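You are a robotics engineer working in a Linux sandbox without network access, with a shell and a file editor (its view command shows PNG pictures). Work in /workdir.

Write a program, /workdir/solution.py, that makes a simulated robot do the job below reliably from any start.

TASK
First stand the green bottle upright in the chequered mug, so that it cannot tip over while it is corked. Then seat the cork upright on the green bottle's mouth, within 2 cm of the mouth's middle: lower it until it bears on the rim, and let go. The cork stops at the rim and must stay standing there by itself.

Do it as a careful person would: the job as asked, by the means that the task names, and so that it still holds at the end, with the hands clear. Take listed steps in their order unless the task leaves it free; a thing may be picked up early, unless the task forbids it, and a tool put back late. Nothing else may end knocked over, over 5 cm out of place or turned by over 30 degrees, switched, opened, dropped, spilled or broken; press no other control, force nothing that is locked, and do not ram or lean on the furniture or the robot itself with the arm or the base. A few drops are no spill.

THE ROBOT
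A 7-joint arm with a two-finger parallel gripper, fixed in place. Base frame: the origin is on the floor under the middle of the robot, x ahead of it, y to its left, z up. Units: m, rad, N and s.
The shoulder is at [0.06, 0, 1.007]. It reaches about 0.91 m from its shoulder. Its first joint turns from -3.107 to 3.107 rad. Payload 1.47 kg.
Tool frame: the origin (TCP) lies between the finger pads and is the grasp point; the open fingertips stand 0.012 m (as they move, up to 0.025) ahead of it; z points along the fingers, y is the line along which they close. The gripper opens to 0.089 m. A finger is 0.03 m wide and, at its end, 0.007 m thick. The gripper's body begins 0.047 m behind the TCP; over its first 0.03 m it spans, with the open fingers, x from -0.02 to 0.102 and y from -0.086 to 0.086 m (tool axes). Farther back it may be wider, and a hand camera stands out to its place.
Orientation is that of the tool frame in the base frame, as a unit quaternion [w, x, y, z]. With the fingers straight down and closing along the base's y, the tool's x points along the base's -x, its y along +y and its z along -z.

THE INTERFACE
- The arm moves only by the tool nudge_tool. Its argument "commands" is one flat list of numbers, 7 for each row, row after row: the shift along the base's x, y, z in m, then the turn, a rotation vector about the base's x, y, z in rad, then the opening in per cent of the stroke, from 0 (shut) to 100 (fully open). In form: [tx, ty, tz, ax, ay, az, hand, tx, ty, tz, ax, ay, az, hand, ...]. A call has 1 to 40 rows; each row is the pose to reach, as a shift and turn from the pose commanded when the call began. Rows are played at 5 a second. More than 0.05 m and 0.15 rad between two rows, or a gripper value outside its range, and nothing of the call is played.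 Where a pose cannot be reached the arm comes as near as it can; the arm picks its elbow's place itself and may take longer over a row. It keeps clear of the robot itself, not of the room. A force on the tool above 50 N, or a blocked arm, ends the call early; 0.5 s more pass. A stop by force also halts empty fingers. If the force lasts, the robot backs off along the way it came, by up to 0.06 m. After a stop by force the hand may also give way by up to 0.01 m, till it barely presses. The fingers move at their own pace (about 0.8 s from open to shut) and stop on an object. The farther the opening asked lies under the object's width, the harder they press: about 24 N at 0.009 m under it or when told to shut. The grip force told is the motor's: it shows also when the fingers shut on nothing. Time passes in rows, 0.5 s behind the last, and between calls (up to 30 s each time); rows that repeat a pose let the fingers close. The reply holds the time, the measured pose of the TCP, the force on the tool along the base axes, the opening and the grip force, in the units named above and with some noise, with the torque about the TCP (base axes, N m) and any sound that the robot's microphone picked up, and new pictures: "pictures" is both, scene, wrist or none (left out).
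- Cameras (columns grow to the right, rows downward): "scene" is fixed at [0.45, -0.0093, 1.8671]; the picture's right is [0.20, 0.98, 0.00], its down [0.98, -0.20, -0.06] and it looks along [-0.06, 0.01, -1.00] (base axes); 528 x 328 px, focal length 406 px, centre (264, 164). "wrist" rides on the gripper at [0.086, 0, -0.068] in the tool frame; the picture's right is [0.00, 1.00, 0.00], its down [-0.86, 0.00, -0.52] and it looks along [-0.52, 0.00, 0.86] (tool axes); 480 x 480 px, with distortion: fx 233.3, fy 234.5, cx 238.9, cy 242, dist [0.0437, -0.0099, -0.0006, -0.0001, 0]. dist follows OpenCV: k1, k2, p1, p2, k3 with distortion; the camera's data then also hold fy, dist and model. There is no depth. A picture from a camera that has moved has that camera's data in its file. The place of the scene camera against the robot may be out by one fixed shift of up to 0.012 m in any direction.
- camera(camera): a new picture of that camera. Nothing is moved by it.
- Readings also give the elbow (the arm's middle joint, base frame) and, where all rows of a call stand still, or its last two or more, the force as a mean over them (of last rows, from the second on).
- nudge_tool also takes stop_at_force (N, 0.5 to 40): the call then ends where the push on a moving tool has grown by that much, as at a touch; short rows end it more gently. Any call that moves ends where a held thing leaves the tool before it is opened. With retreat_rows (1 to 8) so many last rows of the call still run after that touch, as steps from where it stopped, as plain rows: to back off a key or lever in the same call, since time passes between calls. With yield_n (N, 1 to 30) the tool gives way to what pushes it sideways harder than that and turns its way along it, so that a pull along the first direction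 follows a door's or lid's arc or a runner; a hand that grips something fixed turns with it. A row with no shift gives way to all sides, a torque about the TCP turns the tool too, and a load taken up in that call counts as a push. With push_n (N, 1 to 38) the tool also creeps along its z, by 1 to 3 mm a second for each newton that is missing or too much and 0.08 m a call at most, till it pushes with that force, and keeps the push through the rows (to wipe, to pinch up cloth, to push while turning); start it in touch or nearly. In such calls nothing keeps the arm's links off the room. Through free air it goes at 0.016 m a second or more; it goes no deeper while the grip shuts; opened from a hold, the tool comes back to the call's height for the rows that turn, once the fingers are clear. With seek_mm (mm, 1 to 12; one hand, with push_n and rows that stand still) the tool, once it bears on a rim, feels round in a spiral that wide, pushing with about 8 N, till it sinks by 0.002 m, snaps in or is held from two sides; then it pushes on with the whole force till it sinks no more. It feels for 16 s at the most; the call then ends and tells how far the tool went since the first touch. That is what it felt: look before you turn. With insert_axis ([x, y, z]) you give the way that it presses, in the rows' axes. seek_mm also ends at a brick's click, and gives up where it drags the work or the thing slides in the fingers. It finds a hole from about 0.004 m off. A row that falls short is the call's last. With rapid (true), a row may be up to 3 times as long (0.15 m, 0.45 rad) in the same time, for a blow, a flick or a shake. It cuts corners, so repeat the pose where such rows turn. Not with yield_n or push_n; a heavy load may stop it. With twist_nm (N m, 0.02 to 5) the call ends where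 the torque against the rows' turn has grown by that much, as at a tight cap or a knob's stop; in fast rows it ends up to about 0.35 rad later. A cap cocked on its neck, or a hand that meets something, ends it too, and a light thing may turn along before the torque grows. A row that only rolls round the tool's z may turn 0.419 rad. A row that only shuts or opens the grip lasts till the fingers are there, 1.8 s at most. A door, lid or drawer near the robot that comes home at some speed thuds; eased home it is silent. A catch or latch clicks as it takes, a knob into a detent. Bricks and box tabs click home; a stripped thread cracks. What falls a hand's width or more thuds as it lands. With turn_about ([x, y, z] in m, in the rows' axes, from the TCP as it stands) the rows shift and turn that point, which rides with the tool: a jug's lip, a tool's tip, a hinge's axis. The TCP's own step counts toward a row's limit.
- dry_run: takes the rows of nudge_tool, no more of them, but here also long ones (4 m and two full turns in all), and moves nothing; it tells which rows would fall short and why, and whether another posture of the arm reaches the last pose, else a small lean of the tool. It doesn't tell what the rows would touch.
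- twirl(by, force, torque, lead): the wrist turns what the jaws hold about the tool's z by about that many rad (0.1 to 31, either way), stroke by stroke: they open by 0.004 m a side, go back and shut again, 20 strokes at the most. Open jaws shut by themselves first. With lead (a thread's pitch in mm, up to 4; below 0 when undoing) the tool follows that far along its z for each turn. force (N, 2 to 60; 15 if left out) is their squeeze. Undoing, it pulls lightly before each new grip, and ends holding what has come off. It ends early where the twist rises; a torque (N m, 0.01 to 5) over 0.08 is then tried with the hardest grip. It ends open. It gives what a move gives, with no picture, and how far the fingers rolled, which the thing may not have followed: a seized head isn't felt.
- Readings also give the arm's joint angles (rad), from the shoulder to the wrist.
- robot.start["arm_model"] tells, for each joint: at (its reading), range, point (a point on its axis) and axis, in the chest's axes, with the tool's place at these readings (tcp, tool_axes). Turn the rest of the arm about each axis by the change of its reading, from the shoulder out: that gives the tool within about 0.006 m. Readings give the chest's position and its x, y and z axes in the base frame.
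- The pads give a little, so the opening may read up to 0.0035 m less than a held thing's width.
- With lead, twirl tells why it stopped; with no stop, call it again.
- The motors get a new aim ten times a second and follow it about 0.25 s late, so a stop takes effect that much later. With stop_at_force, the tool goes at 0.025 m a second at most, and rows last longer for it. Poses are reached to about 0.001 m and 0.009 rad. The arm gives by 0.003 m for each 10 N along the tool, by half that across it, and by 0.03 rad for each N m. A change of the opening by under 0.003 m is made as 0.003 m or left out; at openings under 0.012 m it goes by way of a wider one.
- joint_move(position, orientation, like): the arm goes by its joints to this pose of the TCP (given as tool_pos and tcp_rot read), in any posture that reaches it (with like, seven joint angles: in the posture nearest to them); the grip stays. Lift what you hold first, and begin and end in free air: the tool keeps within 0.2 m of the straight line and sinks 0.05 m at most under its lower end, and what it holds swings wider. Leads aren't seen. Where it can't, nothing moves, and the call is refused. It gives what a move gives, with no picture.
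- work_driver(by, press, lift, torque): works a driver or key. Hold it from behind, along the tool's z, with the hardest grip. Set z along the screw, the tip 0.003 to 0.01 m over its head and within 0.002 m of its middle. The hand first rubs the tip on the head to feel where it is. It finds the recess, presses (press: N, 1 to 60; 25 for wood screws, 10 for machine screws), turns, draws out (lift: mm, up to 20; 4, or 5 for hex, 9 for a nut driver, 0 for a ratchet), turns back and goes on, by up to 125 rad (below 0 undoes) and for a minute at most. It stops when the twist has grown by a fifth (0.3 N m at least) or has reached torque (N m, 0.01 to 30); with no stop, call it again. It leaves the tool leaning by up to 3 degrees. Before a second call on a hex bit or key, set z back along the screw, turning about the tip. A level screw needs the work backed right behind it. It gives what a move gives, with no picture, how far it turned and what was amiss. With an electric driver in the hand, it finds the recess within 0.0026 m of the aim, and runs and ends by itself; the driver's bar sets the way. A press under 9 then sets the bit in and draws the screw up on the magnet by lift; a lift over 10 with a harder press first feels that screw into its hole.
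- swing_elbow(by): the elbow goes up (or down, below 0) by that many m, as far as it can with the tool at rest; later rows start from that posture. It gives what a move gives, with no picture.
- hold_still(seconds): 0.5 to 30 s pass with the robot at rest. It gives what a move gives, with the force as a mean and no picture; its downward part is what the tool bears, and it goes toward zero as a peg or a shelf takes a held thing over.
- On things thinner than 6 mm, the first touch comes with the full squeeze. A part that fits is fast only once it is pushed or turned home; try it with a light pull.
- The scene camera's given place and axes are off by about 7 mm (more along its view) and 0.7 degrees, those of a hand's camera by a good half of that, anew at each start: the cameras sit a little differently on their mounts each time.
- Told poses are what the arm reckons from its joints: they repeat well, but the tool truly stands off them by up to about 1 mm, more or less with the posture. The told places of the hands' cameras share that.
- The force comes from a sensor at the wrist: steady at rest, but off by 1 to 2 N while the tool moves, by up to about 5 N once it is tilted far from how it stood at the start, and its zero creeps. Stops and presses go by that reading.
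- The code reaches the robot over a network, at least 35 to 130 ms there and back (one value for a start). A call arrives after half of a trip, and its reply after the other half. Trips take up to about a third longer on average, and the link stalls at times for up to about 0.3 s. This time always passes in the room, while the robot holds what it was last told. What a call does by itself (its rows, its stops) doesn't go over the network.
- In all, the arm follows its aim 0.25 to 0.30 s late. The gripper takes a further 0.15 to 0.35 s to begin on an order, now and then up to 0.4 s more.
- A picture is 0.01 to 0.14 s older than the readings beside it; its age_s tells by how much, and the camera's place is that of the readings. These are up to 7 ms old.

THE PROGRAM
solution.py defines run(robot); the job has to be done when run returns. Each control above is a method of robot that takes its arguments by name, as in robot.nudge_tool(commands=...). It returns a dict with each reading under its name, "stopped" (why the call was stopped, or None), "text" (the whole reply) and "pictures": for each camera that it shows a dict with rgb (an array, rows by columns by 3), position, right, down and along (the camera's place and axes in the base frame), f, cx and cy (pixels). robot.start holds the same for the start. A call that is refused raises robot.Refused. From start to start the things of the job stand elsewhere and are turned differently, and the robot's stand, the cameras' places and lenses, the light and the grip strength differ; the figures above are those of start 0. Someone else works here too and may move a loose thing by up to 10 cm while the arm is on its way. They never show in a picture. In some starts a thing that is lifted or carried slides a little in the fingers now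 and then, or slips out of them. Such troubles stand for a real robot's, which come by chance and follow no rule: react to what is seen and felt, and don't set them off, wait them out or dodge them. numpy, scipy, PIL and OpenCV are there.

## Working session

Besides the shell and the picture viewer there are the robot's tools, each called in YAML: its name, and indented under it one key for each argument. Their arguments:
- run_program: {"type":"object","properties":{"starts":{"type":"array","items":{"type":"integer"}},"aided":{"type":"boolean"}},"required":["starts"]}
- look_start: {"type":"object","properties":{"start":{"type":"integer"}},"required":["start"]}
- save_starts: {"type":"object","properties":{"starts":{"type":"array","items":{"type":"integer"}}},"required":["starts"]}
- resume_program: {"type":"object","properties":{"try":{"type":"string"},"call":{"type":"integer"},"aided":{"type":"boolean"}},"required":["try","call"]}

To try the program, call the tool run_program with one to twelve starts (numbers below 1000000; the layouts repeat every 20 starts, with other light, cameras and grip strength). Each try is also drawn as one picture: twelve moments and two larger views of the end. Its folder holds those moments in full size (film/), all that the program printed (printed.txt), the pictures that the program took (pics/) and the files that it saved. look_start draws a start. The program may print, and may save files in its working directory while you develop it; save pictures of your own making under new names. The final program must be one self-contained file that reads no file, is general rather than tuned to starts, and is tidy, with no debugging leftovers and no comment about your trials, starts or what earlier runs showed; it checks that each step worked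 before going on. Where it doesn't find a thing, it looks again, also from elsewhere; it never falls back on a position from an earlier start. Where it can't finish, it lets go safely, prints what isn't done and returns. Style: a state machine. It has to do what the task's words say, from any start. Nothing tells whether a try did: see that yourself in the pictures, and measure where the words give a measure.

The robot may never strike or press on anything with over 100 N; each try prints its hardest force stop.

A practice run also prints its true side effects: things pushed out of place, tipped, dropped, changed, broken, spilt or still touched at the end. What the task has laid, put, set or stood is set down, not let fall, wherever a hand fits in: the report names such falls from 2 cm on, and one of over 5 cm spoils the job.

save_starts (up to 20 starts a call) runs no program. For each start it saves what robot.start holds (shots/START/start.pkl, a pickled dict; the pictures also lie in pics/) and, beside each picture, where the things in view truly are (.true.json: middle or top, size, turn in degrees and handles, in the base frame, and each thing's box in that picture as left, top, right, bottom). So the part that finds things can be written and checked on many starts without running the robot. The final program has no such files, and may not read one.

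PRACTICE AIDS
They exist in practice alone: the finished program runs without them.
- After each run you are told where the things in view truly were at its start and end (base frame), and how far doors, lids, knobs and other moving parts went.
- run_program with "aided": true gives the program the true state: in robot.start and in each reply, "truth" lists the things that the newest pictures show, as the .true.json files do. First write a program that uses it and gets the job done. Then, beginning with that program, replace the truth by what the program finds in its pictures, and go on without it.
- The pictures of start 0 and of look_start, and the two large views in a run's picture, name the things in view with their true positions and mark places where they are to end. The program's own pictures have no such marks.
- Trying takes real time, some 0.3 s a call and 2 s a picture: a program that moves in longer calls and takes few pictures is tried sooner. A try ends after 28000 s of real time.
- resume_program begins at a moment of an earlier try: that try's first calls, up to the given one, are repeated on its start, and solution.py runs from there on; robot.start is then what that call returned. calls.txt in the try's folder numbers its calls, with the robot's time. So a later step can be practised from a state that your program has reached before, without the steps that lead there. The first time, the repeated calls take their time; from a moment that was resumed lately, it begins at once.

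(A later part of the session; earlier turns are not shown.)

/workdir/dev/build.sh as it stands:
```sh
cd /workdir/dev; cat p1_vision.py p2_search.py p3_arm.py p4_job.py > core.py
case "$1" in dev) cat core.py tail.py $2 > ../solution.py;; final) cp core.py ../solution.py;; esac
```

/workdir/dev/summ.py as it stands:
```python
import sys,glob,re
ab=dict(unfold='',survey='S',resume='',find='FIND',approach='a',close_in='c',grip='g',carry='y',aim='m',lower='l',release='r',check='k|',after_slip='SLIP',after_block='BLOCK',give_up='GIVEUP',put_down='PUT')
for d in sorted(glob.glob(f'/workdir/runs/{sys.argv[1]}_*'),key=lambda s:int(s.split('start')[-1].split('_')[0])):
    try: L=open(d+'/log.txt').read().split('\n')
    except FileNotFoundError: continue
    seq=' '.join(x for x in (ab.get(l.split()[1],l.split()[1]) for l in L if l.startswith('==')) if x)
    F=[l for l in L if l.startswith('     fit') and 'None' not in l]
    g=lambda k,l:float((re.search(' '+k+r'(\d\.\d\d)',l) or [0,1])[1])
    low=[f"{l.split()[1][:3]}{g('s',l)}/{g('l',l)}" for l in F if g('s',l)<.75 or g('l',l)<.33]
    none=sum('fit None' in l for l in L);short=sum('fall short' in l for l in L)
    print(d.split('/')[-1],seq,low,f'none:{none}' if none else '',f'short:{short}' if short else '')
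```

run_program:
  starts: [212,213,214,215,216,217,218,219,1220,1221,1222,1223]

```text
start 212: the program ran to its end; ended at 83 s after 52 calls; force stops 0; side effects: none; picture: runs/022_start212/film.png
truly, at the start (base frame, m): deposit bottle middle [0.794, -0.12, 0.862], turned -149.0 degrees; table mug top [0.58, 0.11, 0.758], turned -75.0 degrees; bottle cork middle [0.5, 0.4, 0.765], turned -90.0 degrees
truly, at the end (base frame, m): deposit bottle middle [0.583, 0.111, 0.87], turned -131.0 degrees; bottle cork middle [0.583, 0.112, 0.998], turned -119.0 degrees; chequered mug middle [0.585, 0.092, 0.802], turned -75.0 degrees; place mat middle [0.546, 0.123, 0.751], turned -90.0 degrees
The green bottle stands in the mug and the cork stands on its mouth.

start 213: the program ran to its end; ended at 86 s after 55 calls; force stops 0; side effects: none; picture: runs/022_start213/film.png
truly, at the start (base frame, m): deposit bottle middle [0.543, -0.352, 0.862], turned 62.0 degrees; table mug top [0.63, 0.06, 0.758], turned -75.0 degrees; bottle cork middle [0.55, 0.35, 0.765], turned -90.0 degrees
truly, at the end (base frame, m): deposit bottle middle [0.63, 0.059, 0.87], turned 104.0 degrees; bottle cork middle [0.63, 0.059, 0.998], turned -123.0 degrees; chequered mug middle [0.635, 0.042, 0.802], turned -75.0 degrees; place mat middle [0.596, 0.073, 0.751], turned -90.0 degrees
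The green bottle stands in the mug and the cork stands on its mouth.

start 214: the program ran to its end; ended at 83 s after 55 calls; force stops 0; side effects: none; picture: runs/022_start214/film.png
truly, at the start (base frame, m): deposit bottle middle [0.406, -0.226, 0.862], turned -64.0 degrees; table mug top [0.58, 0.06, 0.758], turned -75.0 degrees; bottle cork middle [0.5, 0.35, 0.765], turned -90.0 degrees
truly, at the end (base frame, m): deposit bottle middle [0.578, 0.058, 0.87], turned -25.0 degrees; bottle cork middle [0.579, 0.059, 0.998], turned -133.0 degrees; chequered mug middle [0.585, 0.042, 0.802], turned -75.0 degrees; place mat middle [0.546, 0.073, 0.751], turned -90.0 degrees
The green bottle stands in the mug and the cork stands on its mouth.

start 215: the program ran to its end; ended at 81 s after 52 calls; force stops 0; side effects: none; picture: runs/022_start215/film.png
truly, at the start (base frame, m): deposit bottle middle [0.499, -0.326, 0.862], turned 78.0 degrees; table mug top [0.58, 0.06, 0.758], turned -75.0 degrees; bottle cork middle [0.5, 0.35, 0.765], turned -90.0 degrees; chequered mug middle [0.585, 0.042, 0.802], turned -75.0 degrees
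truly, at the end (base frame, m): deposit bottle middle [0.579, 0.058, 0.87], turned 121.0 degrees; bottle cork middle [0.576, 0.056, 0.998], turned -121.0 degrees; chequered mug middle [0.585, 0.042, 0.802], turned -75.0 degrees; place mat middle [0.546, 0.073, 0.751], turned -90.0 degrees
The green bottle stands in the mug and the cork stands on its mouth.

start 216: the program ran to its end; ended at 85 s after 52 calls; force stops 0; side effects: none; picture: runs/022_start216/film.png
truly, at the start (base frame, m): deposit bottle middle [0.726, -0.268, 0.862], turned -129.0 degrees; table mug top [0.58, 0.01, 0.758], turned -75.0 degrees; bottle cork middle [0.5, 0.3, 0.765], turned -90.0 degrees; chequered mug middle [0.585, -0.008, 0.802], turned -75.0 degrees
truly, at the end (base frame, m): deposit bottle middle [0.578, 0.009, 0.87], turned -106.0 degrees; bottle cork middle [0.578, 0.009, 0.998], turned -123.0 degrees; chequered mug middle [0.585, -0.008, 0.802], turned -75.0 degrees; place mat middle [0.546, 0.023, 0.751], turned -90.0 degrees
The green bottle stands in the mug and the cork stands on its mouth.

start 217: the program ran to its end; ended at 86 s after 52 calls; force stops 0; side effects: none; picture: runs/022_start217/film.png
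truly, at the start (base frame, m): deposit bottle middle [0.708, -0.365, 0.862], turned -90.0 degrees; table mug top [0.63, 0.01, 0.758], turned -75.0 degrees; bottle cork middle [0.55, 0.3, 0.765], turned -90.0 degrees
truly, at the end (base frame, m): deposit bottle middle [0.635, 0.011, 0.87], turned -59.0 degrees; bottle cork middle [0.636, 0.012, 0.998], turned -121.0 degrees; chequered mug middle [0.635, -0.008, 0.802], turned -75.0 degrees; place mat middle [0.596, 0.023, 0.751], turned -90.0 degrees
The green bottle stands in the mug and the cork stands on its mouth.

start 218: the program ran to its end; ended at 138 s after 99 calls; force stops 0; side effects: none; picture: runs/022_start218/film.png
truly, at the start (base frame, m): deposit bottle middle [0.574, -0.383, 0.862], turned 73.0 degrees; table mug top [0.58, 0.06, 0.758], turned -75.0 degrees; bottle cork middle [0.5, 0.35, 0.765], turned -90.0 degrees
truly, at the end (base frame, m): deposit bottle middle [0.579, 0.058, 0.87], turned 116.0 degrees; bottle cork middle [0.579, 0.058, 0.998], turned -119.0 degrees; chequered mug middle [0.585, 0.042, 0.802], turned -75.0 degrees; place mat middle [0.546, 0.074, 0.751], turned -90.0 degrees
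The cork has slipped out of the fingers.
The green bottle stands in the mug and the cork stands on its mouth.

start 219: the program ran to its end; ended at 101 s after 67 calls; force stops 0; side effects: none; picture: runs/022_start219/film.png
truly, at the start (base frame, m): deposit bottle middle [0.575, -0.324, 0.862], turned 99.0 degrees; table mug top [0.63, 0.06, 0.758], turned -75.0 degrees; bottle cork middle [0.55, 0.35, 0.765], turned -90.0 degrees
truly, at the end (base frame, m): deposit bottle middle [0.631, 0.06, 0.87], turned 137.0 degrees; bottle cork middle [0.631, 0.06, 0.998], turned -121.0 degrees; chequered mug middle [0.635, 0.042, 0.802], turned -75.0 degrees; place mat middle [0.596, 0.073, 0.751], turned -90.0 degrees
The green bottle stands in the mug and the cork stands on its mouth.

start 1220: the program ran to its end; ended at 85 s after 52 calls; force stops 0; side effects: none; picture: runs/022_start1220/film.png
truly, at the start (base frame, m): deposit bottle middle [0.5, -0.268, 0.862], turned 175.0 degrees; table mug top [0.63, 0.11, 0.758], turned -75.0 degrees; bottle cork middle [0.55, 0.4, 0.765], turned -90.0 degrees
truly, at the end (base frame, m): deposit bottle middle [0.628, 0.109, 0.87], turned -143.0 degrees; bottle cork middle [0.628, 0.109, 0.998], turned -118.0 degrees; chequered mug middle [0.635, 0.092, 0.802], turned -75.0 degrees; place mat middle [0.596, 0.123, 0.751], turned -90.0 degrees
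The green bottle stands in the mug and the cork stands on its mouth.

start 1221: the program ran to its end; ended at 85 s after 52 calls; force stops 0; side effects: none; picture: runs/022_start1221/film.png
truly, at the start (base frame, m): deposit bottle middle [0.802, -0.232, 0.862], turned -111.0 degrees; table mug top [0.58, 0.01, 0.758], turned -75.0 degrees; bottle cork middle [0.5, 0.3, 0.765], turned -90.0 degrees
truly, at the end (base frame, m): deposit bottle middle [0.582, 0.013, 0.87], turned -90.0 degrees; bottle cork middle [0.582, 0.013, 0.998], turned -123.0 degrees; chequered mug middle [0.585, -0.008, 0.802], turned -75.0 degrees; place mat middle [0.546, 0.023, 0.751], turned -90.0 degrees
The green bottle stands in the mug and the cork stands on its mouth.

start 1222: the program ran to its end; ended at 139 s after 93 calls; force stops 0; side effects: none; picture: runs/022_start1222/film.png
truly, at the start (base frame, m): deposit bottle middle [0.842, -0.147, 0.862], turned -162.0 degrees; table mug top [0.63, 0.06, 0.758], turned -75.0 degrees; bottle cork middle [0.55, 0.35, 0.765], turned -90.0 degrees
truly, at the end (base frame, m): deposit bottle middle [0.63, 0.064, 0.87], turned -138.0 degrees; bottle cork middle [0.628, 0.063, 0.998], turned -118.0 degrees; chequered mug middle [0.635, 0.042, 0.802], turned -75.0 degrees; place mat middle [0.596, 0.073, 0.751], turned -90.0 degrees
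The cork has slipped out of the fingers.
The green bottle stands in the mug and the cork stands on its mouth.

start 1223: the program ran to its end; ended at 84 s after 52 calls; force stops 0; side effects: none; picture: runs/022_start1223/film.png
truly, at the start (base frame, m): deposit bottle middle [0.432, -0.237, 0.862], turned -28.0 degrees; table mug top [0.58, 0.11, 0.758], turned -75.0 degrees; bottle cork middle [0.5, 0.4, 0.765], turned -90.0 degrees; chequered mug middle [0.585, 0.092, 0.802], turned -75.0 degrees
truly, at the end (base frame, m): deposit bottle middle [0.579, 0.106, 0.87], turned 17.0 degrees; bottle cork middle [0.578, 0.105, 0.998], turned -120.0 degrees; chequered mug middle [0.585, 0.092, 0.802], turned -75.0 degrees; place mat middle [0.546, 0.124, 0.751], turned -90.0 degrees
The green bottle stands in the mug and the cork stands on its mouth.
```

View /workdir/runs/022_start218/film.png

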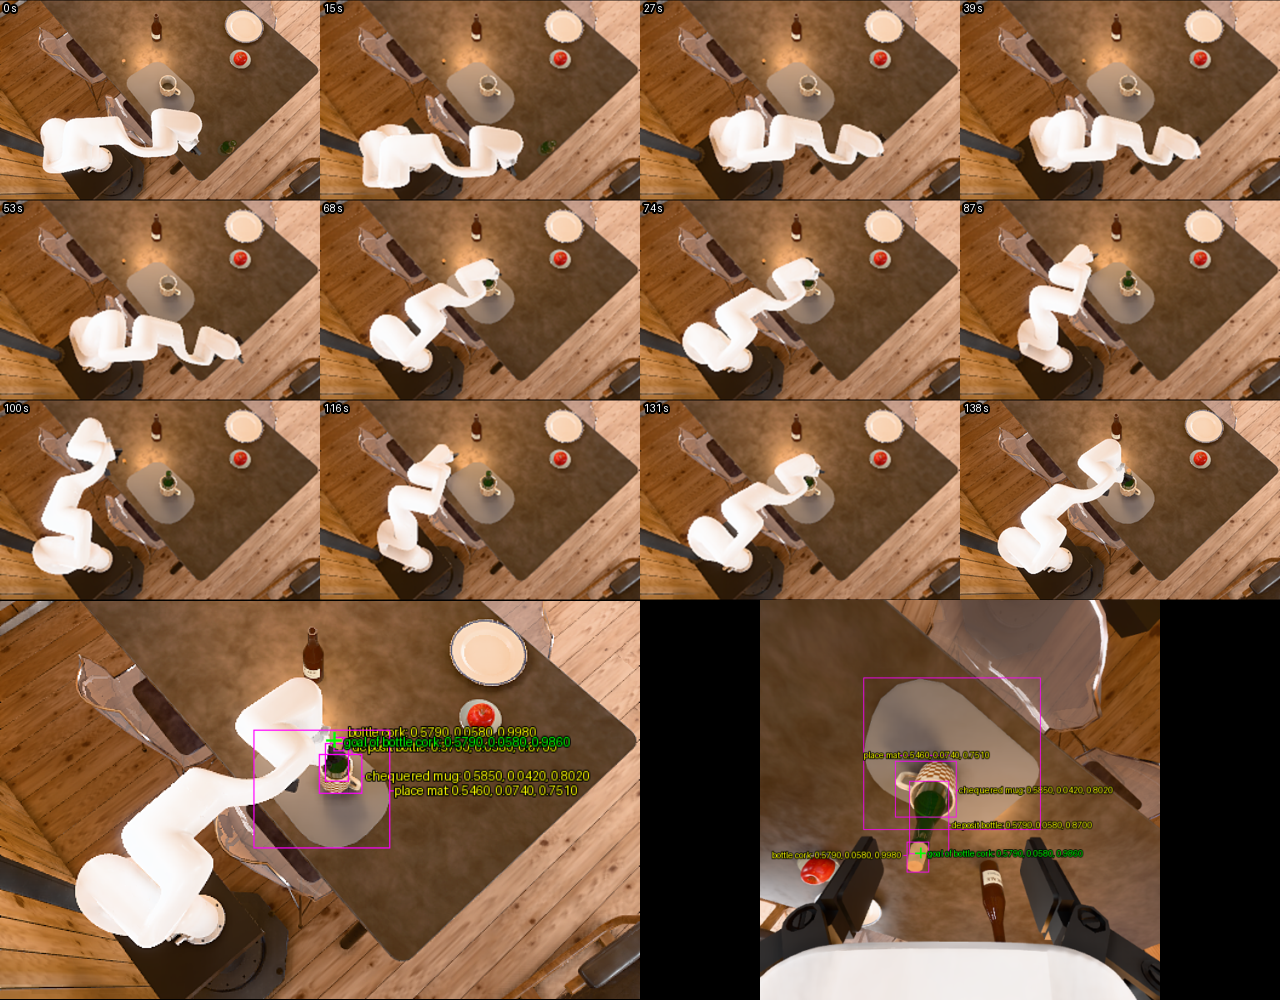

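View /workdir/runs/022_start1222/film.png

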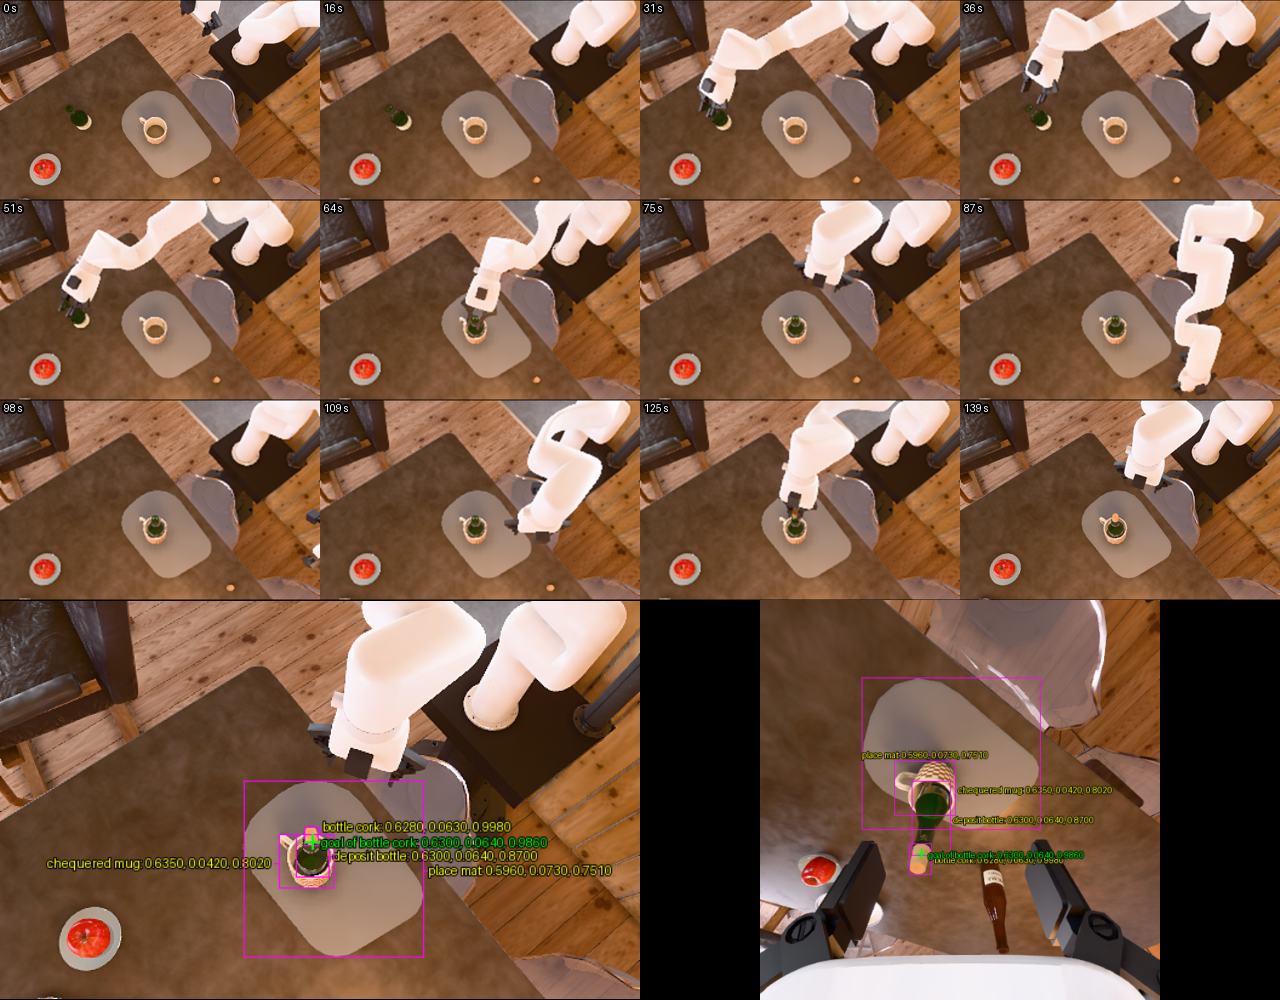

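```bash
cd /workdir/runs; cut -c1-150 022_start219/calls.txt | head -70
```

```text
1 3.1 s joint_move
2 4.4 s nudge_tool
3 4.5 s camera
4 7.0 s nudge_tool
5 7.1 s camera
6 9.6 s nudge_tool
7 9.7 s camera
8 16.2 s dry_run
9 18.9 s nudge_tool
10 19.0 s camera
11 22.6 s nudge_tool
12 22.7 s camera
13 25.2 s nudge_tool
14 26.6 s nudge_tool
15 26.7 s camera
16 27.0 s dry_run
17 30.7 s nudge_tool
18 30.8 s camera
19 33.6 s nudge_tool
20 33.7 s camera
21 38.6 s nudge_tool
22 40.9 s nudge_tool
23 41.0 s camera
24 43.1 s nudge_tool
25 45.0 s nudge_tool
26 46.8 s nudge_tool
27 49.0 s nudge_tool
28 49.1 s camera
29 50.8 s nudge_tool
30 50.9 s camera
31 51.3 s dry_run
32 55.7 s nudge_tool
33 55.9 s camera
34 58.7 s nudge_tool
35 58.8 s camera
36 60.6 s nudge_tool
37 60.7 s dry_run
38 64.4 s nudge_tool
39 64.5 s camera
40 64.6 s dry_run
41 66.8 s nudge_tool
42 66.9 s camera
43 67.0 s dry_run
44 69.3 s nudge_tool
45 69.4 s camera
46 70.6 s dry_run
47 74.5 s nudge_tool
48 74.5 s camera
49 77.4 s nudge_tool
50 77.5 s camera
51 80.0 s nudge_tool
52 81.4 s nudge_tool
53 81.5 s camera
54 81.7 s dry_run
55 86.3 s nudge_tool
56 86.4 s camera
57 88.1 s nudge_tool
58 88.2 s camera
59 91.2 s nudge_tool
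60 91.3 s camera
61 93.4 s nudge_tool
62 95.3 s nudge_tool
63 97.1 s nudge_tool
64 99.2 s nudge_tool
65 99.3 s camera
66 100.9 s nudge_tool
67 101.0 s camera
```

```bash
cd /workdir/dev; cp ../solution.py final_v1.py; sh build.sh dev
```

```text
(no output)
```

run_program:
  starts: [304,305,306,307,308,309,310,311,312,313,314,315]

```text
start 304: the program ran to its end; ended at 106 s after 65 calls; force stops 0; side effects: none; picture: runs/023_start304/film.png
truly, at the start (base frame, m): deposit bottle middle [0.749, -0.338, 0.862], turned -69.0 degrees; table mug top [0.58, 0.06, 0.758], turned -75.0 degrees; bottle cork middle [0.5, 0.35, 0.765], turned -90.0 degrees
truly, at the end (base frame, m): deposit bottle middle [0.585, 0.06, 0.87], turned -32.0 degrees; bottle cork middle [0.585, 0.06, 0.998], turned -121.0 degrees; chequered mug middle [0.585, 0.042, 0.802], turned -75.0 degrees; place mat middle [0.546, 0.073, 0.751], turned -90.0 degrees
The green bottle stands in the mug and the cork stands on its mouth.

start 305: the program ran to its end; ended at 90 s after 58 calls; force stops 0; side effects: none; picture: runs/023_start305/film.png
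truly, at the start (base frame, m): deposit bottle middle [0.446, -0.249, 0.862], turned -152.0 degrees; table mug top [0.58, 0.06, 0.758], turned -75.0 degrees; bottle cork middle [0.5, 0.35, 0.765], turned -90.0 degrees
truly, at the end (base frame, m): deposit bottle middle [0.579, 0.06, 0.87], turned -113.0 degrees; bottle cork middle [0.58, 0.06, 0.998], turned -117.0 degrees; chequered mug middle [0.585, 0.042, 0.802], turned -75.0 degrees; place mat middle [0.546, 0.074, 0.751], turned -90.0 degrees
The green bottle stands in the mug and the cork stands on its mouth.

start 306: the program ran to its end; ended at 86 s after 54 calls; force stops 0; side effects: none; picture: runs/023_start306/film.png
truly, at the start (base frame, m): deposit bottle middle [0.816, -0.1, 0.862], turned 131.0 degrees; table mug top [0.63, 0.06, 0.758], turned -75.0 degrees; bottle cork middle [0.55, 0.35, 0.765], turned -90.0 degrees
truly, at the end (base frame, m): deposit bottle middle [0.633, 0.062, 0.87], turned 144.0 degrees; bottle cork middle [0.634, 0.063, 0.998], turned -119.0 degrees; chequered mug middle [0.635, 0.042, 0.802], turned -75.0 degrees; place mat middle [0.596, 0.073, 0.751], turned -90.0 degrees
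The green bottle stands in the mug and the cork stands on its mouth.

start 307: the program ran to its end; ended at 95 s after 65 calls; force stops 0; side effects: none; picture: runs/023_start307/film.png
truly, at the start (base frame, m): deposit bottle middle [0.538, -0.259, 0.862], turned 40.0 degrees; table mug top [0.58, 0.01, 0.758], turned -75.0 degrees; bottle cork middle [0.5, 0.3, 0.765], turned -90.0 degrees
truly, at the end (base frame, m): deposit bottle middle [0.579, 0.008, 0.87], turned 73.0 degrees; bottle cork middle [0.58, 0.008, 0.998], turned -123.0 degrees; chequered mug middle [0.585, -0.008, 0.802], turned -75.0 degrees; place mat middle [0.546, 0.023, 0.751], turned -90.0 degrees
The green bottle stands in the mug and the cork stands on its mouth.

start 308: the program ran to its end; ended at 84 s after 52 calls; force stops 0; side effects: none; picture: runs/023_start308/film.png
truly, at the start (base frame, m): deposit bottle middle [0.462, -0.331, 0.862], turned -137.0 degrees; table mug top [0.58, 0.06, 0.758], turned -75.0 degrees; bottle cork middle [0.5, 0.35, 0.765], turned -90.0 degrees; chequered mug middle [0.585, 0.042, 0.802], turned -75.0 degrees; place mat middle [0.546, 0.073, 0.751], turned -90.0 degrees
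truly, at the end (base frame, m): deposit bottle middle [0.58, 0.057, 0.87], turned -88.0 degrees; bottle cork middle [0.58, 0.057, 0.998], turned -122.0 degrees; chequered mug middle [0.585, 0.042, 0.802], turned -75.0 degrees; place mat middle [0.546, 0.073, 0.751], turned -90.0 degrees
The green bottle stands in the mug and the cork stands on its mouth.

start 309: the program ran to its end; ended at 79 s after 52 calls; force stops 0; side effects: none; picture: runs/023_start309/film.png
truly, at the start (base frame, m): deposit bottle middle [0.38, -0.305, 0.862], turned -126.0 degrees; table mug top [0.53, 0.01, 0.758], turned -75.0 degrees; bottle cork middle [0.45, 0.3, 0.765], turned -90.0 degrees; chequered mug middle [0.535, -0.008, 0.802], turned -75.0 degrees
truly, at the end (base frame, m): deposit bottle middle [0.528, 0.009, 0.87], turned -81.0 degrees; bottle cork middle [0.528, 0.008, 0.998], turned -126.0 degrees; chequered mug middle [0.535, -0.008, 0.802], turned -75.0 degrees; place mat middle [0.496, 0.023, 0.751], turned -90.0 degrees
The green bottle stands in the mug and the cork stands on its mouth.

start 310: the program ran to its end; ended at 82 s after 52 calls; force stops 0; side effects: none; picture: runs/023_start310/film.png
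truly, at the start (base frame, m): deposit bottle middle [0.662, -0.219, 0.862], turned 8.0 degrees; table mug top [0.58, 0.06, 0.758], turned -75.0 degrees; bottle cork middle [0.5, 0.35, 0.765], turned -90.0 degrees
truly, at the end (base frame, m): deposit bottle middle [0.58, 0.058, 0.87], turned 30.0 degrees; bottle cork middle [0.581, 0.058, 0.998], turned -121.0 degrees; chequered mug middle [0.585, 0.042, 0.802], turned -75.0 degrees; place mat middle [0.546, 0.073, 0.751], turned -90.0 degrees
The green bottle stands in the mug and the cork stands on its mouth.

start 311: the program ran to its end; ended at 107 s after 73 calls; force stops 0; side effects: none; picture: runs/023_start311/film.png
truly, at the start (base frame, m): deposit bottle middle [0.54, -0.242, 0.862], turned 112.0 degrees; table mug top [0.58, 0.11, 0.758], turned -75.0 degrees; bottle cork middle [0.5, 0.4, 0.765], turned -90.0 degrees
truly, at the end (base frame, m): deposit bottle middle [0.579, 0.109, 0.87], turned 155.0 degrees; bottle cork middle [0.58, 0.11, 0.998], turned -114.0 degrees; chequered mug middle [0.585, 0.092, 0.802], turned -75.0 degrees; place mat middle [0.546, 0.123, 0.751], turned -90.0 degrees
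The cork has slipped out of the fingers.
The green bottle stands in the mug and the cork stands on its mouth.

start 312: the program ran to its end; ended at 88 s after 52 calls; force stops 0; side effects: none; picture: runs/023_start312/film.png
truly, at the start (base frame, m): deposit bottle middle [0.794, -0.12, 0.862], turned -149.0 degrees; table mug top [0.58, 0.11, 0.758], turned -75.0 degrees; bottle cork middle [0.5, 0.4, 0.765], turned -90.0 degrees
truly, at the end (base frame, m): deposit bottle middle [0.582, 0.112, 0.87], turned -128.0 degrees; bottle cork middle [0.582, 0.113, 0.998], turned -119.0 degrees; chequered mug middle [0.585, 0.092, 0.802], turned -75.0 degrees; place mat middle [0.546, 0.124, 0.751], turned -90.0 degrees
The green bottle stands in the mug and the cork stands on its mouth.

start 313: the program ran to its end; ended at 82 s after 52 calls; force stops 0; side effects: none; picture: runs/023_start313/film.png
truly, at the start (base frame, m): deposit bottle middle [0.543, -0.352, 0.862], turned 62.0 degrees; table mug top [0.63, 0.06, 0.758], turned -75.0 degrees; bottle cork middle [0.55, 0.35, 0.765], turned -90.0 degrees
truly, at the end (base frame, m): deposit bottle middle [0.63, 0.059, 0.87], turned 105.0 degrees; bottle cork middle [0.631, 0.059, 0.998], turned -119.0 degrees; chequered mug middle [0.635, 0.042, 0.802], turned -75.0 degrees; place mat middle [0.596, 0.074, 0.751], turned -90.0 degrees
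The green bottle stands in the mug and the cork stands on its mouth.

start 314: the program ran to its end; ended at 95 s after 58 calls; force stops 0; side effects: none; picture: runs/023_start314/film.png
truly, at the start (base frame, m): deposit bottle middle [0.406, -0.226, 0.862], turned -64.0 degrees; table mug top [0.58, 0.06, 0.758], turned -75.0 degrees; bottle cork middle [0.5, 0.35, 0.765], turned -90.0 degrees; chequered mug middle [0.585, 0.042, 0.802], turned -75.0 degrees; place mat middle [0.546, 0.073, 0.751], turned -90.0 degrees
truly, at the end (base frame, m): deposit bottle middle [0.579, 0.058, 0.87], turned -27.0 degrees; bottle cork middle [0.578, 0.058, 0.998], turned -131.0 degrees; chequered mug middle [0.585, 0.042, 0.802], turned -75.0 degrees; place mat middle [0.546, 0.073, 0.751], turned -90.0 degrees
The green bottle stands in the mug and the cork stands on its mouth.

start 315: the program ran to its end; ended at 78 s after 52 calls; force stops 0; side effects: none; picture: runs/023_start315/film.png
truly, at the start (base frame, m): deposit bottle middle [0.499, -0.326, 0.862], turned 78.0 degrees; table mug top [0.58, 0.06, 0.758], turned -75.0 degrees; bottle cork middle [0.5, 0.35, 0.765], turned -90.0 degrees
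truly, at the end (base frame, m): deposit bottle middle [0.58, 0.059, 0.87], turned 116.0 degrees; bottle cork middle [0.581, 0.059, 0.998], turned -122.0 degrees; chequered mug middle [0.585, 0.042, 0.802], turned -75.0 degrees; place mat middle [0.546, 0.073, 0.751], turned -90.0 degrees
The green bottle stands in the mug and the cork stands on its mouth.
```

run_program:
  starts: [316,317,318,319,320,321,322,323,324,325,326,327]

```text
start 316: the program ran to its end; ended at 103 s after 69 calls; force stops 0; side effects: none; picture: runs/024_start316/film.png
truly, at the start (base frame, m): deposit bottle middle [0.726, -0.268, 0.862], turned -129.0 degrees; table mug top [0.58, 0.01, 0.758], turned -75.0 degrees; bottle cork middle [0.5, 0.3, 0.765], turned -90.0 degrees; chequered mug middle [0.585, -0.008, 0.802], turned -75.0 degrees; place mat middle [0.546, 0.023, 0.751], turned -90.0 degrees
truly, at the end (base frame, m): deposit bottle middle [0.58, 0.01, 0.87], turned -105.0 degrees; bottle cork middle [0.579, 0.01, 0.998], turned -123.0 degrees; chequered mug middle [0.585, -0.008, 0.802], turned -75.0 degrees; place mat middle [0.546, 0.023, 0.751], turned -90.0 degrees
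The green bottle stands in the mug and the cork stands on its mouth.

start 317: the program ran to its end; ended at 97 s after 57 calls; force stops 0; side effects: none; picture: runs/024_start317/film.png
truly, at the start (base frame, m): deposit bottle middle [0.708, -0.365, 0.862], turned -90.0 degrees; table mug top [0.63, 0.01, 0.758], turned -75.0 degrees; bottle cork middle [0.55, 0.3, 0.765], turned -90.0 degrees
truly, at the end (base frame, m): deposit bottle middle [0.634, 0.008, 0.87], turned -56.0 degrees; bottle cork middle [0.634, 0.008, 0.998], turned -122.0 degrees; chequered mug middle [0.635, -0.008, 0.802], turned -75.0 degrees; place mat middle [0.596, 0.023, 0.751], turned -90.0 degrees
The green bottle stands in the mug and the cork stands on its mouth.

start 318: the program ran to its end; ended at 85 s after 52 calls; force stops 0; side effects: none; picture: runs/024_start318/film.png
truly, at the start (base frame, m): deposit bottle middle [0.574, -0.383, 0.862], turned 73.0 degrees; table mug top [0.58, 0.06, 0.758], turned -75.0 degrees; bottle cork middle [0.5, 0.35, 0.765], turned -90.0 degrees
truly, at the end (base frame, m): deposit bottle middle [0.581, 0.057, 0.87], turned 116.0 degrees; bottle cork middle [0.58, 0.057, 0.998], turned -122.0 degrees; chequered mug middle [0.585, 0.042, 0.802], turned -75.0 degrees; place mat middle [0.546, 0.073, 0.751], turned -90.0 degrees
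The green bottle stands in the mug and the cork stands on its mouth.

start 319: the program ran to its end; ended at 86 s after 52 calls; force stops 0; side effects: none; picture: runs/024_start319/film.png
truly, at the start (base frame, m): deposit bottle middle [0.575, -0.324, 0.862], turned 99.0 degrees; table mug top [0.63, 0.06, 0.758], turned -75.0 degrees; bottle cork middle [0.55, 0.35, 0.765], turned -90.0 degrees; chequered mug middle [0.635, 0.042, 0.802], turned -75.0 degrees; place mat middle [0.596, 0.073, 0.751], turned -90.0 degrees
truly, at the end (base frame, m): deposit bottle middle [0.629, 0.06, 0.87], turned 137.0 degrees; bottle cork middle [0.63, 0.06, 0.998], turned -120.0 degrees; chequered mug middle [0.635, 0.042, 0.802], turned -75.0 degrees; place mat middle [0.596, 0.073, 0.751], turned -90.0 degrees
The green bottle stands in the mug and the cork stands on its mouth.

start 320: the program ran to its end; ended at 82 s after 52 calls; force stops 0; side effects: none; picture: runs/024_start320/film.png
truly, at the start (base frame, m): deposit bottle middle [0.5, -0.268, 0.862], turned 175.0 degrees; table mug top [0.63, 0.11, 0.758], turned -75.0 degrees; bottle cork middle [0.55, 0.4, 0.765], turned -90.0 degrees
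truly, at the end (base frame, m): deposit bottle middle [0.629, 0.109, 0.87], turned -143.0 degrees; bottle cork middle [0.629, 0.109, 0.998], turned -118.0 degrees; chequered mug middle [0.635, 0.092, 0.802], turned -75.0 degrees; place mat middle [0.596, 0.123, 0.751], turned -90.0 degrees
The green bottle stands in the mug and the cork stands on its mouth.

start 321: the program ran to its end; ended at 86 s after 52 calls; force stops 0; side effects: none; picture: runs/024_start321/film.png
truly, at the start (base frame, m): deposit bottle middle [0.802, -0.232, 0.862], turned -111.0 degrees; table mug top [0.58, 0.01, 0.758], turned -75.0 degrees; bottle cork middle [0.5, 0.3, 0.765], turned -90.0 degrees
truly, at the end (base frame, m): deposit bottle middle [0.585, 0.009, 0.87], turned -93.0 degrees; bottle cork middle [0.585, 0.01, 0.998], turned -124.0 degrees; chequered mug middle [0.585, -0.008, 0.802], turned -75.0 degrees; place mat middle [0.546, 0.024, 0.751], turned -90.0 degrees
The green bottle stands in the mug and the cork stands on its mouth.

start 322: the program ran to its end; ended at 94 s after 55 calls; force stops 0; side effects: none; picture: runs/024_start322/film.png
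truly, at the start (base frame, m): deposit bottle middle [0.842, -0.147, 0.862], turned -162.0 degrees; table mug top [0.63, 0.06, 0.758], turned -75.0 degrees; bottle cork middle [0.55, 0.35, 0.765], turned -90.0 degrees
truly, at the end (base frame, m): deposit bottle middle [0.632, 0.063, 0.87], turned -142.0 degrees; bottle cork middle [0.631, 0.064, 0.998], turned -121.0 degrees; chequered mug middle [0.635, 0.042, 0.802], turned -75.0 degrees; place mat middle [0.596, 0.074, 0.751], turned -90.0 degrees
The green bottle stands in the mug and the cork stands on its mouth.

start 323: the program ran to its end; ended at 120 s after 80 calls; force stops 0; side effects: none; picture: runs/024_start323/film.png
truly, at the start (base frame, m): deposit bottle middle [0.432, -0.237, 0.862], turned -28.0 degrees; table mug top [0.58, 0.11, 0.758], turned -75.0 degrees; bottle cork middle [0.5, 0.4, 0.765], turned -90.0 degrees
truly, at the end (base frame, m): deposit bottle middle [0.579, 0.108, 0.87], turned 13.0 degrees; bottle cork middle [0.58, 0.109, 0.998], turned -120.0 degrees; chequered mug middle [0.585, 0.092, 0.802], turned -75.0 degrees; place mat middle [0.546, 0.123, 0.751], turned -90.0 degrees
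The green bottle stands in the mug and the cork stands on its mouth.

start 324: the program ran to its end; ended at 122 s after 73 calls; force stops 0; side effects: none; picture: runs/024_start324/film.png
truly, at the start (base frame, m): deposit bottle middle [0.749, -0.338, 0.862], turned -69.0 degrees; table mug top [0.58, 0.06, 0.758], turned -75.0 degrees; bottle cork middle [0.5, 0.35, 0.765], turned -90.0 degrees; chequered mug middle [0.585, 0.042, 0.802], turned -75.0 degrees; place mat middle [0.546, 0.073, 0.751], turned -90.0 degrees
truly, at the end (base frame, m): deposit bottle middle [0.586, 0.061, 0.87], turned -33.0 degrees; bottle cork middle [0.587, 0.062, 0.998], turned -119.0 degrees; chequered mug middle [0.585, 0.042, 0.802], turned -75.0 degrees; place mat middle [0.546, 0.073, 0.751], turned -90.0 degrees
The cork has slipped out of the fingers.
The green bottle stands in the mug and the cork stands on its mouth.

start 325: the program ran to its end; ended at 82 s after 52 calls; force stops 0; side effects: none; picture: runs/024_start325/film.png
truly, at the start (base frame, m): deposit bottle middle [0.446, -0.249, 0.862], turned -152.0 degrees; table mug top [0.58, 0.06, 0.758], turned -75.0 degrees; bottle cork middle [0.5, 0.35, 0.765], turned -90.0 degrees; chequered mug middle [0.585, 0.042, 0.802], turned -75.0 degrees
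truly, at the end (base frame, m): deposit bottle middle [0.581, 0.059, 0.87], turned -113.0 degrees; bottle cork middle [0.581, 0.059, 0.998], turned -122.0 degrees; chequered mug middle [0.585, 0.042, 0.802], turned -75.0 degrees; place mat middle [0.546, 0.074, 0.751], turned -90.0 degrees
The green bottle stands in the mug and the cork stands on its mouth.

start 326: the program ran to its end; ended at 85 s after 52 calls; force stops 0; side effects: none; picture: runs/024_start326/film.png
truly, at the start (base frame, m): deposit bottle middle [0.816, -0.1, 0.862], turned 131.0 degrees; table mug top [0.63, 0.06, 0.758], turned -75.0 degrees; bottle cork middle [0.55, 0.35, 0.765], turned -90.0 degrees
truly, at the end (base frame, m): deposit bottle middle [0.634, 0.058, 0.87], turned 150.0 degrees; bottle cork middle [0.635, 0.058, 0.998], turned -120.0 degrees; chequered mug middle [0.635, 0.042, 0.802], turned -75.0 degrees; place mat middle [0.596, 0.073, 0.751], turned -90.0 degrees
The green bottle stands in the mug and the cork stands on its mouth.

start 327: the program ran to its end; ended at 79 s after 52 calls; force stops 0; side effects: none; picture: runs/024_start327/film.png
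truly, at the start (base frame, m): deposit bottle middle [0.538, -0.259, 0.862], turned 40.0 degrees; table mug top [0.58, 0.01, 0.758], turned -75.0 degrees; bottle cork middle [0.5, 0.3, 0.765], turned -90.0 degrees; chequered mug middle [0.585, -0.008, 0.802], turned -75.0 degrees; place mat middle [0.546, 0.023, 0.751], turned -90.0 degrees
truly, at the end (base frame, m): deposit bottle middle [0.579, 0.008, 0.87], turned 70.0 degrees; bottle cork middle [0.581, 0.009, 0.998], turned -124.0 degrees; chequered mug middle [0.585, -0.008, 0.802], turned -75.0 degrees; place mat middle [0.546, 0.023, 0.751], turned -90.0 degrees
The green bottle stands in the mug and the cork stands on its mouth.
```

```bash
cd /workdir/runs; python3 ../dev/summ.py 023; python3 ../dev/summ.py 024
```

```text
023_start304 S a c g l r a c g y m l r k| a c g y m l r k| []  
023_start305 S a c g y m l r k| a c a c g y m l r k| []  
023_start306 S a c c g y m l r k| a c g y m l r k| ['ed0.7/0.68']  
023_start307 S a c g l r a c g y m l r k| a c g y m l r k| []  
023_start308 S a c g y m l r k| a c g y m l r k| []  
023_start309 S a c g y m l r k| a c g y m l r k| []  
023_start310 S a c g y m l r k| a c g y m l r k| []  
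023_start311 S a c g y m l r k| a c g y SLIP FIND a c g y m l r k| []  
023_start312 S a c g y m l r k| a c g y m l r k| []  
023_start313 S a c g y m l r k| a c g y m l r k| []  
023_start314 S a c g y m l r k| a c a c g y m l r k| []  
023_start315 S a c g y m l r k| a c g y m l r k| []  
024_start316 S a c c g l r a c c g y m l r k| a c g y m l r k| []  
024_start317 S a c c g y m l r k| a a c g y m l r k| []  
024_start318 S a c g y m l r k| a c g y m l r k| []  
024_start319 S a c g y m l r k| a c g y m l r k| []  
024_start320 S a c g y m l r k| a c g y m l r k| []  
024_start321 S a c g y m l r k| a c g y m l r k| []  
024_start322 S a c g y m l r k| a a c g y m l r k| []  
024_start323 S a c g l r a c g l r a c g y m l r k| a c g y m m l r k| []  
024_start324 S a c g y m l r k| a c g y SLIP FIND a c g y m l r k| ['ed0.73/0.73']  
024_start325 S a c g y m l r k| a c g y m l r k| []  
024_start326 S a c g y m l r k| a c g y m l r k| []  
024_start327 S a c g y m l r k| a c g y m l r k| []  
```

```bash
cd /workdir/dev; sh build.sh final; md5sum ../solution.py final_v1.py
```

```text
5498b381d50f46c34eb42cd8876d9c5b  ../solution.py
5498b381d50f46c34eb42cd8876d9c5b  final_v1.py
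```

run_program:
  starts: [5404,5405,5406,5407,5408,5409,5410,5411,5412,5417,5418,5422]

```text
start 5404: the program ran to its end; ended at 154 s after 100 calls; force stops 0; side effects: none; picture: runs/025_start5404/film.png
truly, at the start (base frame, m): deposit bottle middle [0.749, -0.338, 0.862], turned -69.0 degrees; table mug top [0.58, 0.06, 0.758], turned -75.0 degrees; bottle cork middle [0.5, 0.35, 0.765], turned -90.0 degrees
truly, at the end (base frame, m): deposit bottle middle [0.581, 0.059, 0.87], turned -37.0 degrees; bottle cork middle [0.581, 0.058, 0.998], turned -117.0 degrees; chequered mug middle [0.585, 0.042, 0.802], turned -75.0 degrees; place mat middle [0.546, 0.074, 0.751], turned -90.0 degrees
The green bottle stands in the mug and the cork stands on its mouth.

start 5405: the program ran to its end; ended at 79 s after 52 calls; force stops 0; side effects: none; picture: runs/025_start5405/film.png
truly, at the start (base frame, m): deposit bottle middle [0.446, -0.249, 0.862], turned -152.0 degrees; table mug top [0.58, 0.06, 0.758], turned -75.0 degrees; bottle cork middle [0.5, 0.35, 0.765], turned -90.0 degrees
truly, at the end (base frame, m): deposit bottle middle [0.579, 0.058, 0.87], turned -117.0 degrees; bottle cork middle [0.578, 0.057, 0.998], turned -122.0 degrees; chequered mug middle [0.585, 0.042, 0.802], turned -75.0 degrees; place mat middle [0.546, 0.073, 0.751], turned -90.0 degrees
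The green bottle stands in the mug and the cork stands on its mouth.

start 5406: the program ran to its end; ended at 83 s after 52 calls; force stops 0; side effects: none; picture: runs/025_start5406/film.png
truly, at the start (base frame, m): deposit bottle middle [0.816, -0.1, 0.862], turned 131.0 degrees; table mug top [0.63, 0.06, 0.758], turned -75.0 degrees; bottle cork middle [0.55, 0.35, 0.765], turned -90.0 degrees
truly, at the end (base frame, m): deposit bottle middle [0.633, 0.057, 0.87], turned 144.0 degrees; bottle cork middle [0.633, 0.057, 0.998], turned -120.0 degrees; chequered mug middle [0.635, 0.042, 0.802], turned -75.0 degrees; place mat middle [0.596, 0.073, 0.751], turned -90.0 degrees
The green bottle stands in the mug and the cork stands on its mouth.

start 5407: the program ran to its end; ended at 81 s after 52 calls; force stops 0; side effects: none; picture: runs/025_start5407/film.png
truly, at the start (base frame, m): deposit bottle middle [0.538, -0.259, 0.862], turned 40.0 degrees; table mug top [0.58, 0.01, 0.758], turned -75.0 degrees; bottle cork middle [0.5, 0.3, 0.765], turned -90.0 degrees
truly, at the end (base frame, m): deposit bottle middle [0.579, 0.009, 0.87], turned 70.0 degrees; bottle cork middle [0.58, 0.009, 0.998], turned -123.0 degrees; chequered mug middle [0.585, -0.008, 0.802], turned -75.0 degrees; place mat middle [0.546, 0.023, 0.751], turned -90.0 degrees
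The green bottle stands in the mug and the cork stands on its mouth.

start 5408: the program ran to its end; ended at 84 s after 52 calls; force stops 0; side effects: none; picture: runs/025_start5408/film.png
truly, at the start (base frame, m): deposit bottle middle [0.462, -0.331, 0.862], turned -137.0 degrees; table mug top [0.58, 0.06, 0.758], turned -75.0 degrees; bottle cork middle [0.5, 0.35, 0.765], turned -90.0 degrees
truly, at the end (base frame, m): deposit bottle middle [0.58, 0.059, 0.87], turned -91.0 degrees; bottle cork middle [0.58, 0.059, 0.998], turned -122.0 degrees; chequered mug middle [0.585, 0.042, 0.802], turned -75.0 degrees; place mat middle [0.546, 0.073, 0.751], turned -90.0 degrees
The green bottle stands in the mug and the cork stands on its mouth.

start 5409: the program ran to its end; ended at 78 s after 52 calls; force stops 0; side effects: none; picture: runs/025_start5409/film.png
truly, at the start (base frame, m): deposit bottle middle [0.38, -0.305, 0.862], turned -126.0 degrees; table mug top [0.53, 0.01, 0.758], turned -75.0 degrees; bottle cork middle [0.45, 0.3, 0.765], turned -90.0 degrees
truly, at the end (base frame, m): deposit bottle middle [0.529, 0.01, 0.87], turned -81.0 degrees; bottle cork middle [0.53, 0.01, 0.998], turned -126.0 degrees; chequered mug middle [0.535, -0.008, 0.802], turned -75.0 degrees; place mat middle [0.496, 0.023, 0.751], turned -90.0 degrees
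The green bottle stands in the mug and the cork stands on its mouth.

start 5410: the program ran to its end; ended at 78 s after 52 calls; force stops 0; side effects: none; picture: runs/025_start5410/film.png
truly, at the start (base frame, m): deposit bottle middle [0.662, -0.219, 0.862], turned 8.0 degrees; table mug top [0.58, 0.06, 0.758], turned -75.0 degrees; bottle cork middle [0.5, 0.35, 0.765], turned -90.0 degrees
truly, at the end (base frame, m): deposit bottle middle [0.579, 0.058, 0.87], turned 35.0 degrees; bottle cork middle [0.58, 0.057, 0.998], turned -122.0 degrees; chequered mug middle [0.585, 0.042, 0.802], turned -75.0 degrees; place mat middle [0.546, 0.073, 0.751], turned -90.0 degrees
The green bottle stands in the mug and the cork stands on its mouth.

start 5411: the program ran to its end; ended at 85 s after 52 calls; force stops 0; side effects: none; picture: runs/025_start5411/film.png
truly, at the start (base frame, m): deposit bottle middle [0.54, -0.242, 0.862], turned 112.0 degrees; table mug top [0.58, 0.11, 0.758], turned -75.0 degrees; bottle cork middle [0.5, 0.4, 0.765], turned -90.0 degrees
truly, at the end (base frame, m): deposit bottle middle [0.582, 0.108, 0.87], turned 151.0 degrees; bottle cork middle [0.583, 0.109, 0.998], turned -121.0 degrees; chequered mug middle [0.585, 0.092, 0.802], turned -75.0 degrees; place mat middle [0.546, 0.123, 0.751], turned -90.0 degrees
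The green bottle stands in the mug and the cork stands on its mouth.

start 5412: the program ran to its end; ended at 90 s after 52 calls; force stops 0; side effects: none; picture: runs/025_start5412/film.png
truly, at the start (base frame, m): deposit bottle middle [0.794, -0.12, 0.862], turned -149.0 degrees; table mug top [0.58, 0.11, 0.758], turned -75.0 degrees; bottle cork middle [0.5, 0.4, 0.765], turned -90.0 degrees
truly, at the end (base frame, m): deposit bottle middle [0.582, 0.112, 0.87], turned -129.0 degrees; bottle cork middle [0.582, 0.112, 0.998], turned -118.0 degrees; chequered mug middle [0.585, 0.092, 0.802], turned -75.0 degrees; place mat middle [0.546, 0.123, 0.751], turned -90.0 degrees
The green bottle stands in the mug and the cork stands on its mouth.

start 5417: the program ran to its end; ended at 96 s after 58 calls; force stops 0; side effects: none; picture: runs/025_start5417/film.png
truly, at the start (base frame, m): deposit bottle middle [0.708, -0.365, 0.862], turned -90.0 degrees; table mug top [0.63, 0.01, 0.758], turned -75.0 degrees; bottle cork middle [0.55, 0.3, 0.765], turned -90.0 degrees
truly, at the end (base frame, m): deposit bottle middle [0.629, 0.011, 0.87], turned -59.0 degrees; bottle cork middle [0.629, 0.012, 0.998], turned -126.0 degrees; chequered mug middle [0.635, -0.008, 0.802], turned -75.0 degrees; place mat middle [0.596, 0.023, 0.751], turned -90.0 degrees
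The green bottle stands in the mug and the cork stands on its mouth.

start 5418: the program ran to its end; ended at 85 s after 52 calls; force stops 0; side effects: none; picture: runs/025_start5418/film.png
truly, at the start (base frame, m): deposit bottle middle [0.574, -0.383, 0.862], turned 73.0 degrees; table mug top [0.58, 0.06, 0.758], turned -75.0 degrees; bottle cork middle [0.5, 0.35, 0.765], turned -90.0 degrees
truly, at the end (base frame, m): deposit bottle middle [0.58, 0.059, 0.87], turned 116.0 degrees; bottle cork middle [0.58, 0.058, 0.998], turned -122.0 degrees; chequered mug middle [0.585, 0.042, 0.802], turned -75.0 degrees; place mat middle [0.546, 0.073, 0.751], turned -90.0 degrees
The green bottle stands in the mug and the cork stands on its mouth.

start 5422: the program ran to its end; ended at 88 s after 52 calls; force stops 0; side effects: none; picture: runs/025_start5422/film.png
truly, at the start (base frame, m): deposit bottle middle [0.842, -0.147, 0.862], turned -162.0 degrees; table mug top [0.63, 0.06, 0.758], turned -75.0 degrees; bottle cork middle [0.55, 0.35, 0.765], turned -90.0 degrees
truly, at the end (base frame, m): deposit bottle middle [0.634, 0.06, 0.87], turned -146.0 degrees; bottle cork middle [0.635, 0.06, 0.998], turned -119.0 degrees; chequered mug middle [0.635, 0.042, 0.802], turned -75.0 degrees; place mat middle [0.596, 0.073, 0.751], turned -90.0 degrees
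The green bottle stands in the mug and the cork stands on its mouth.
```

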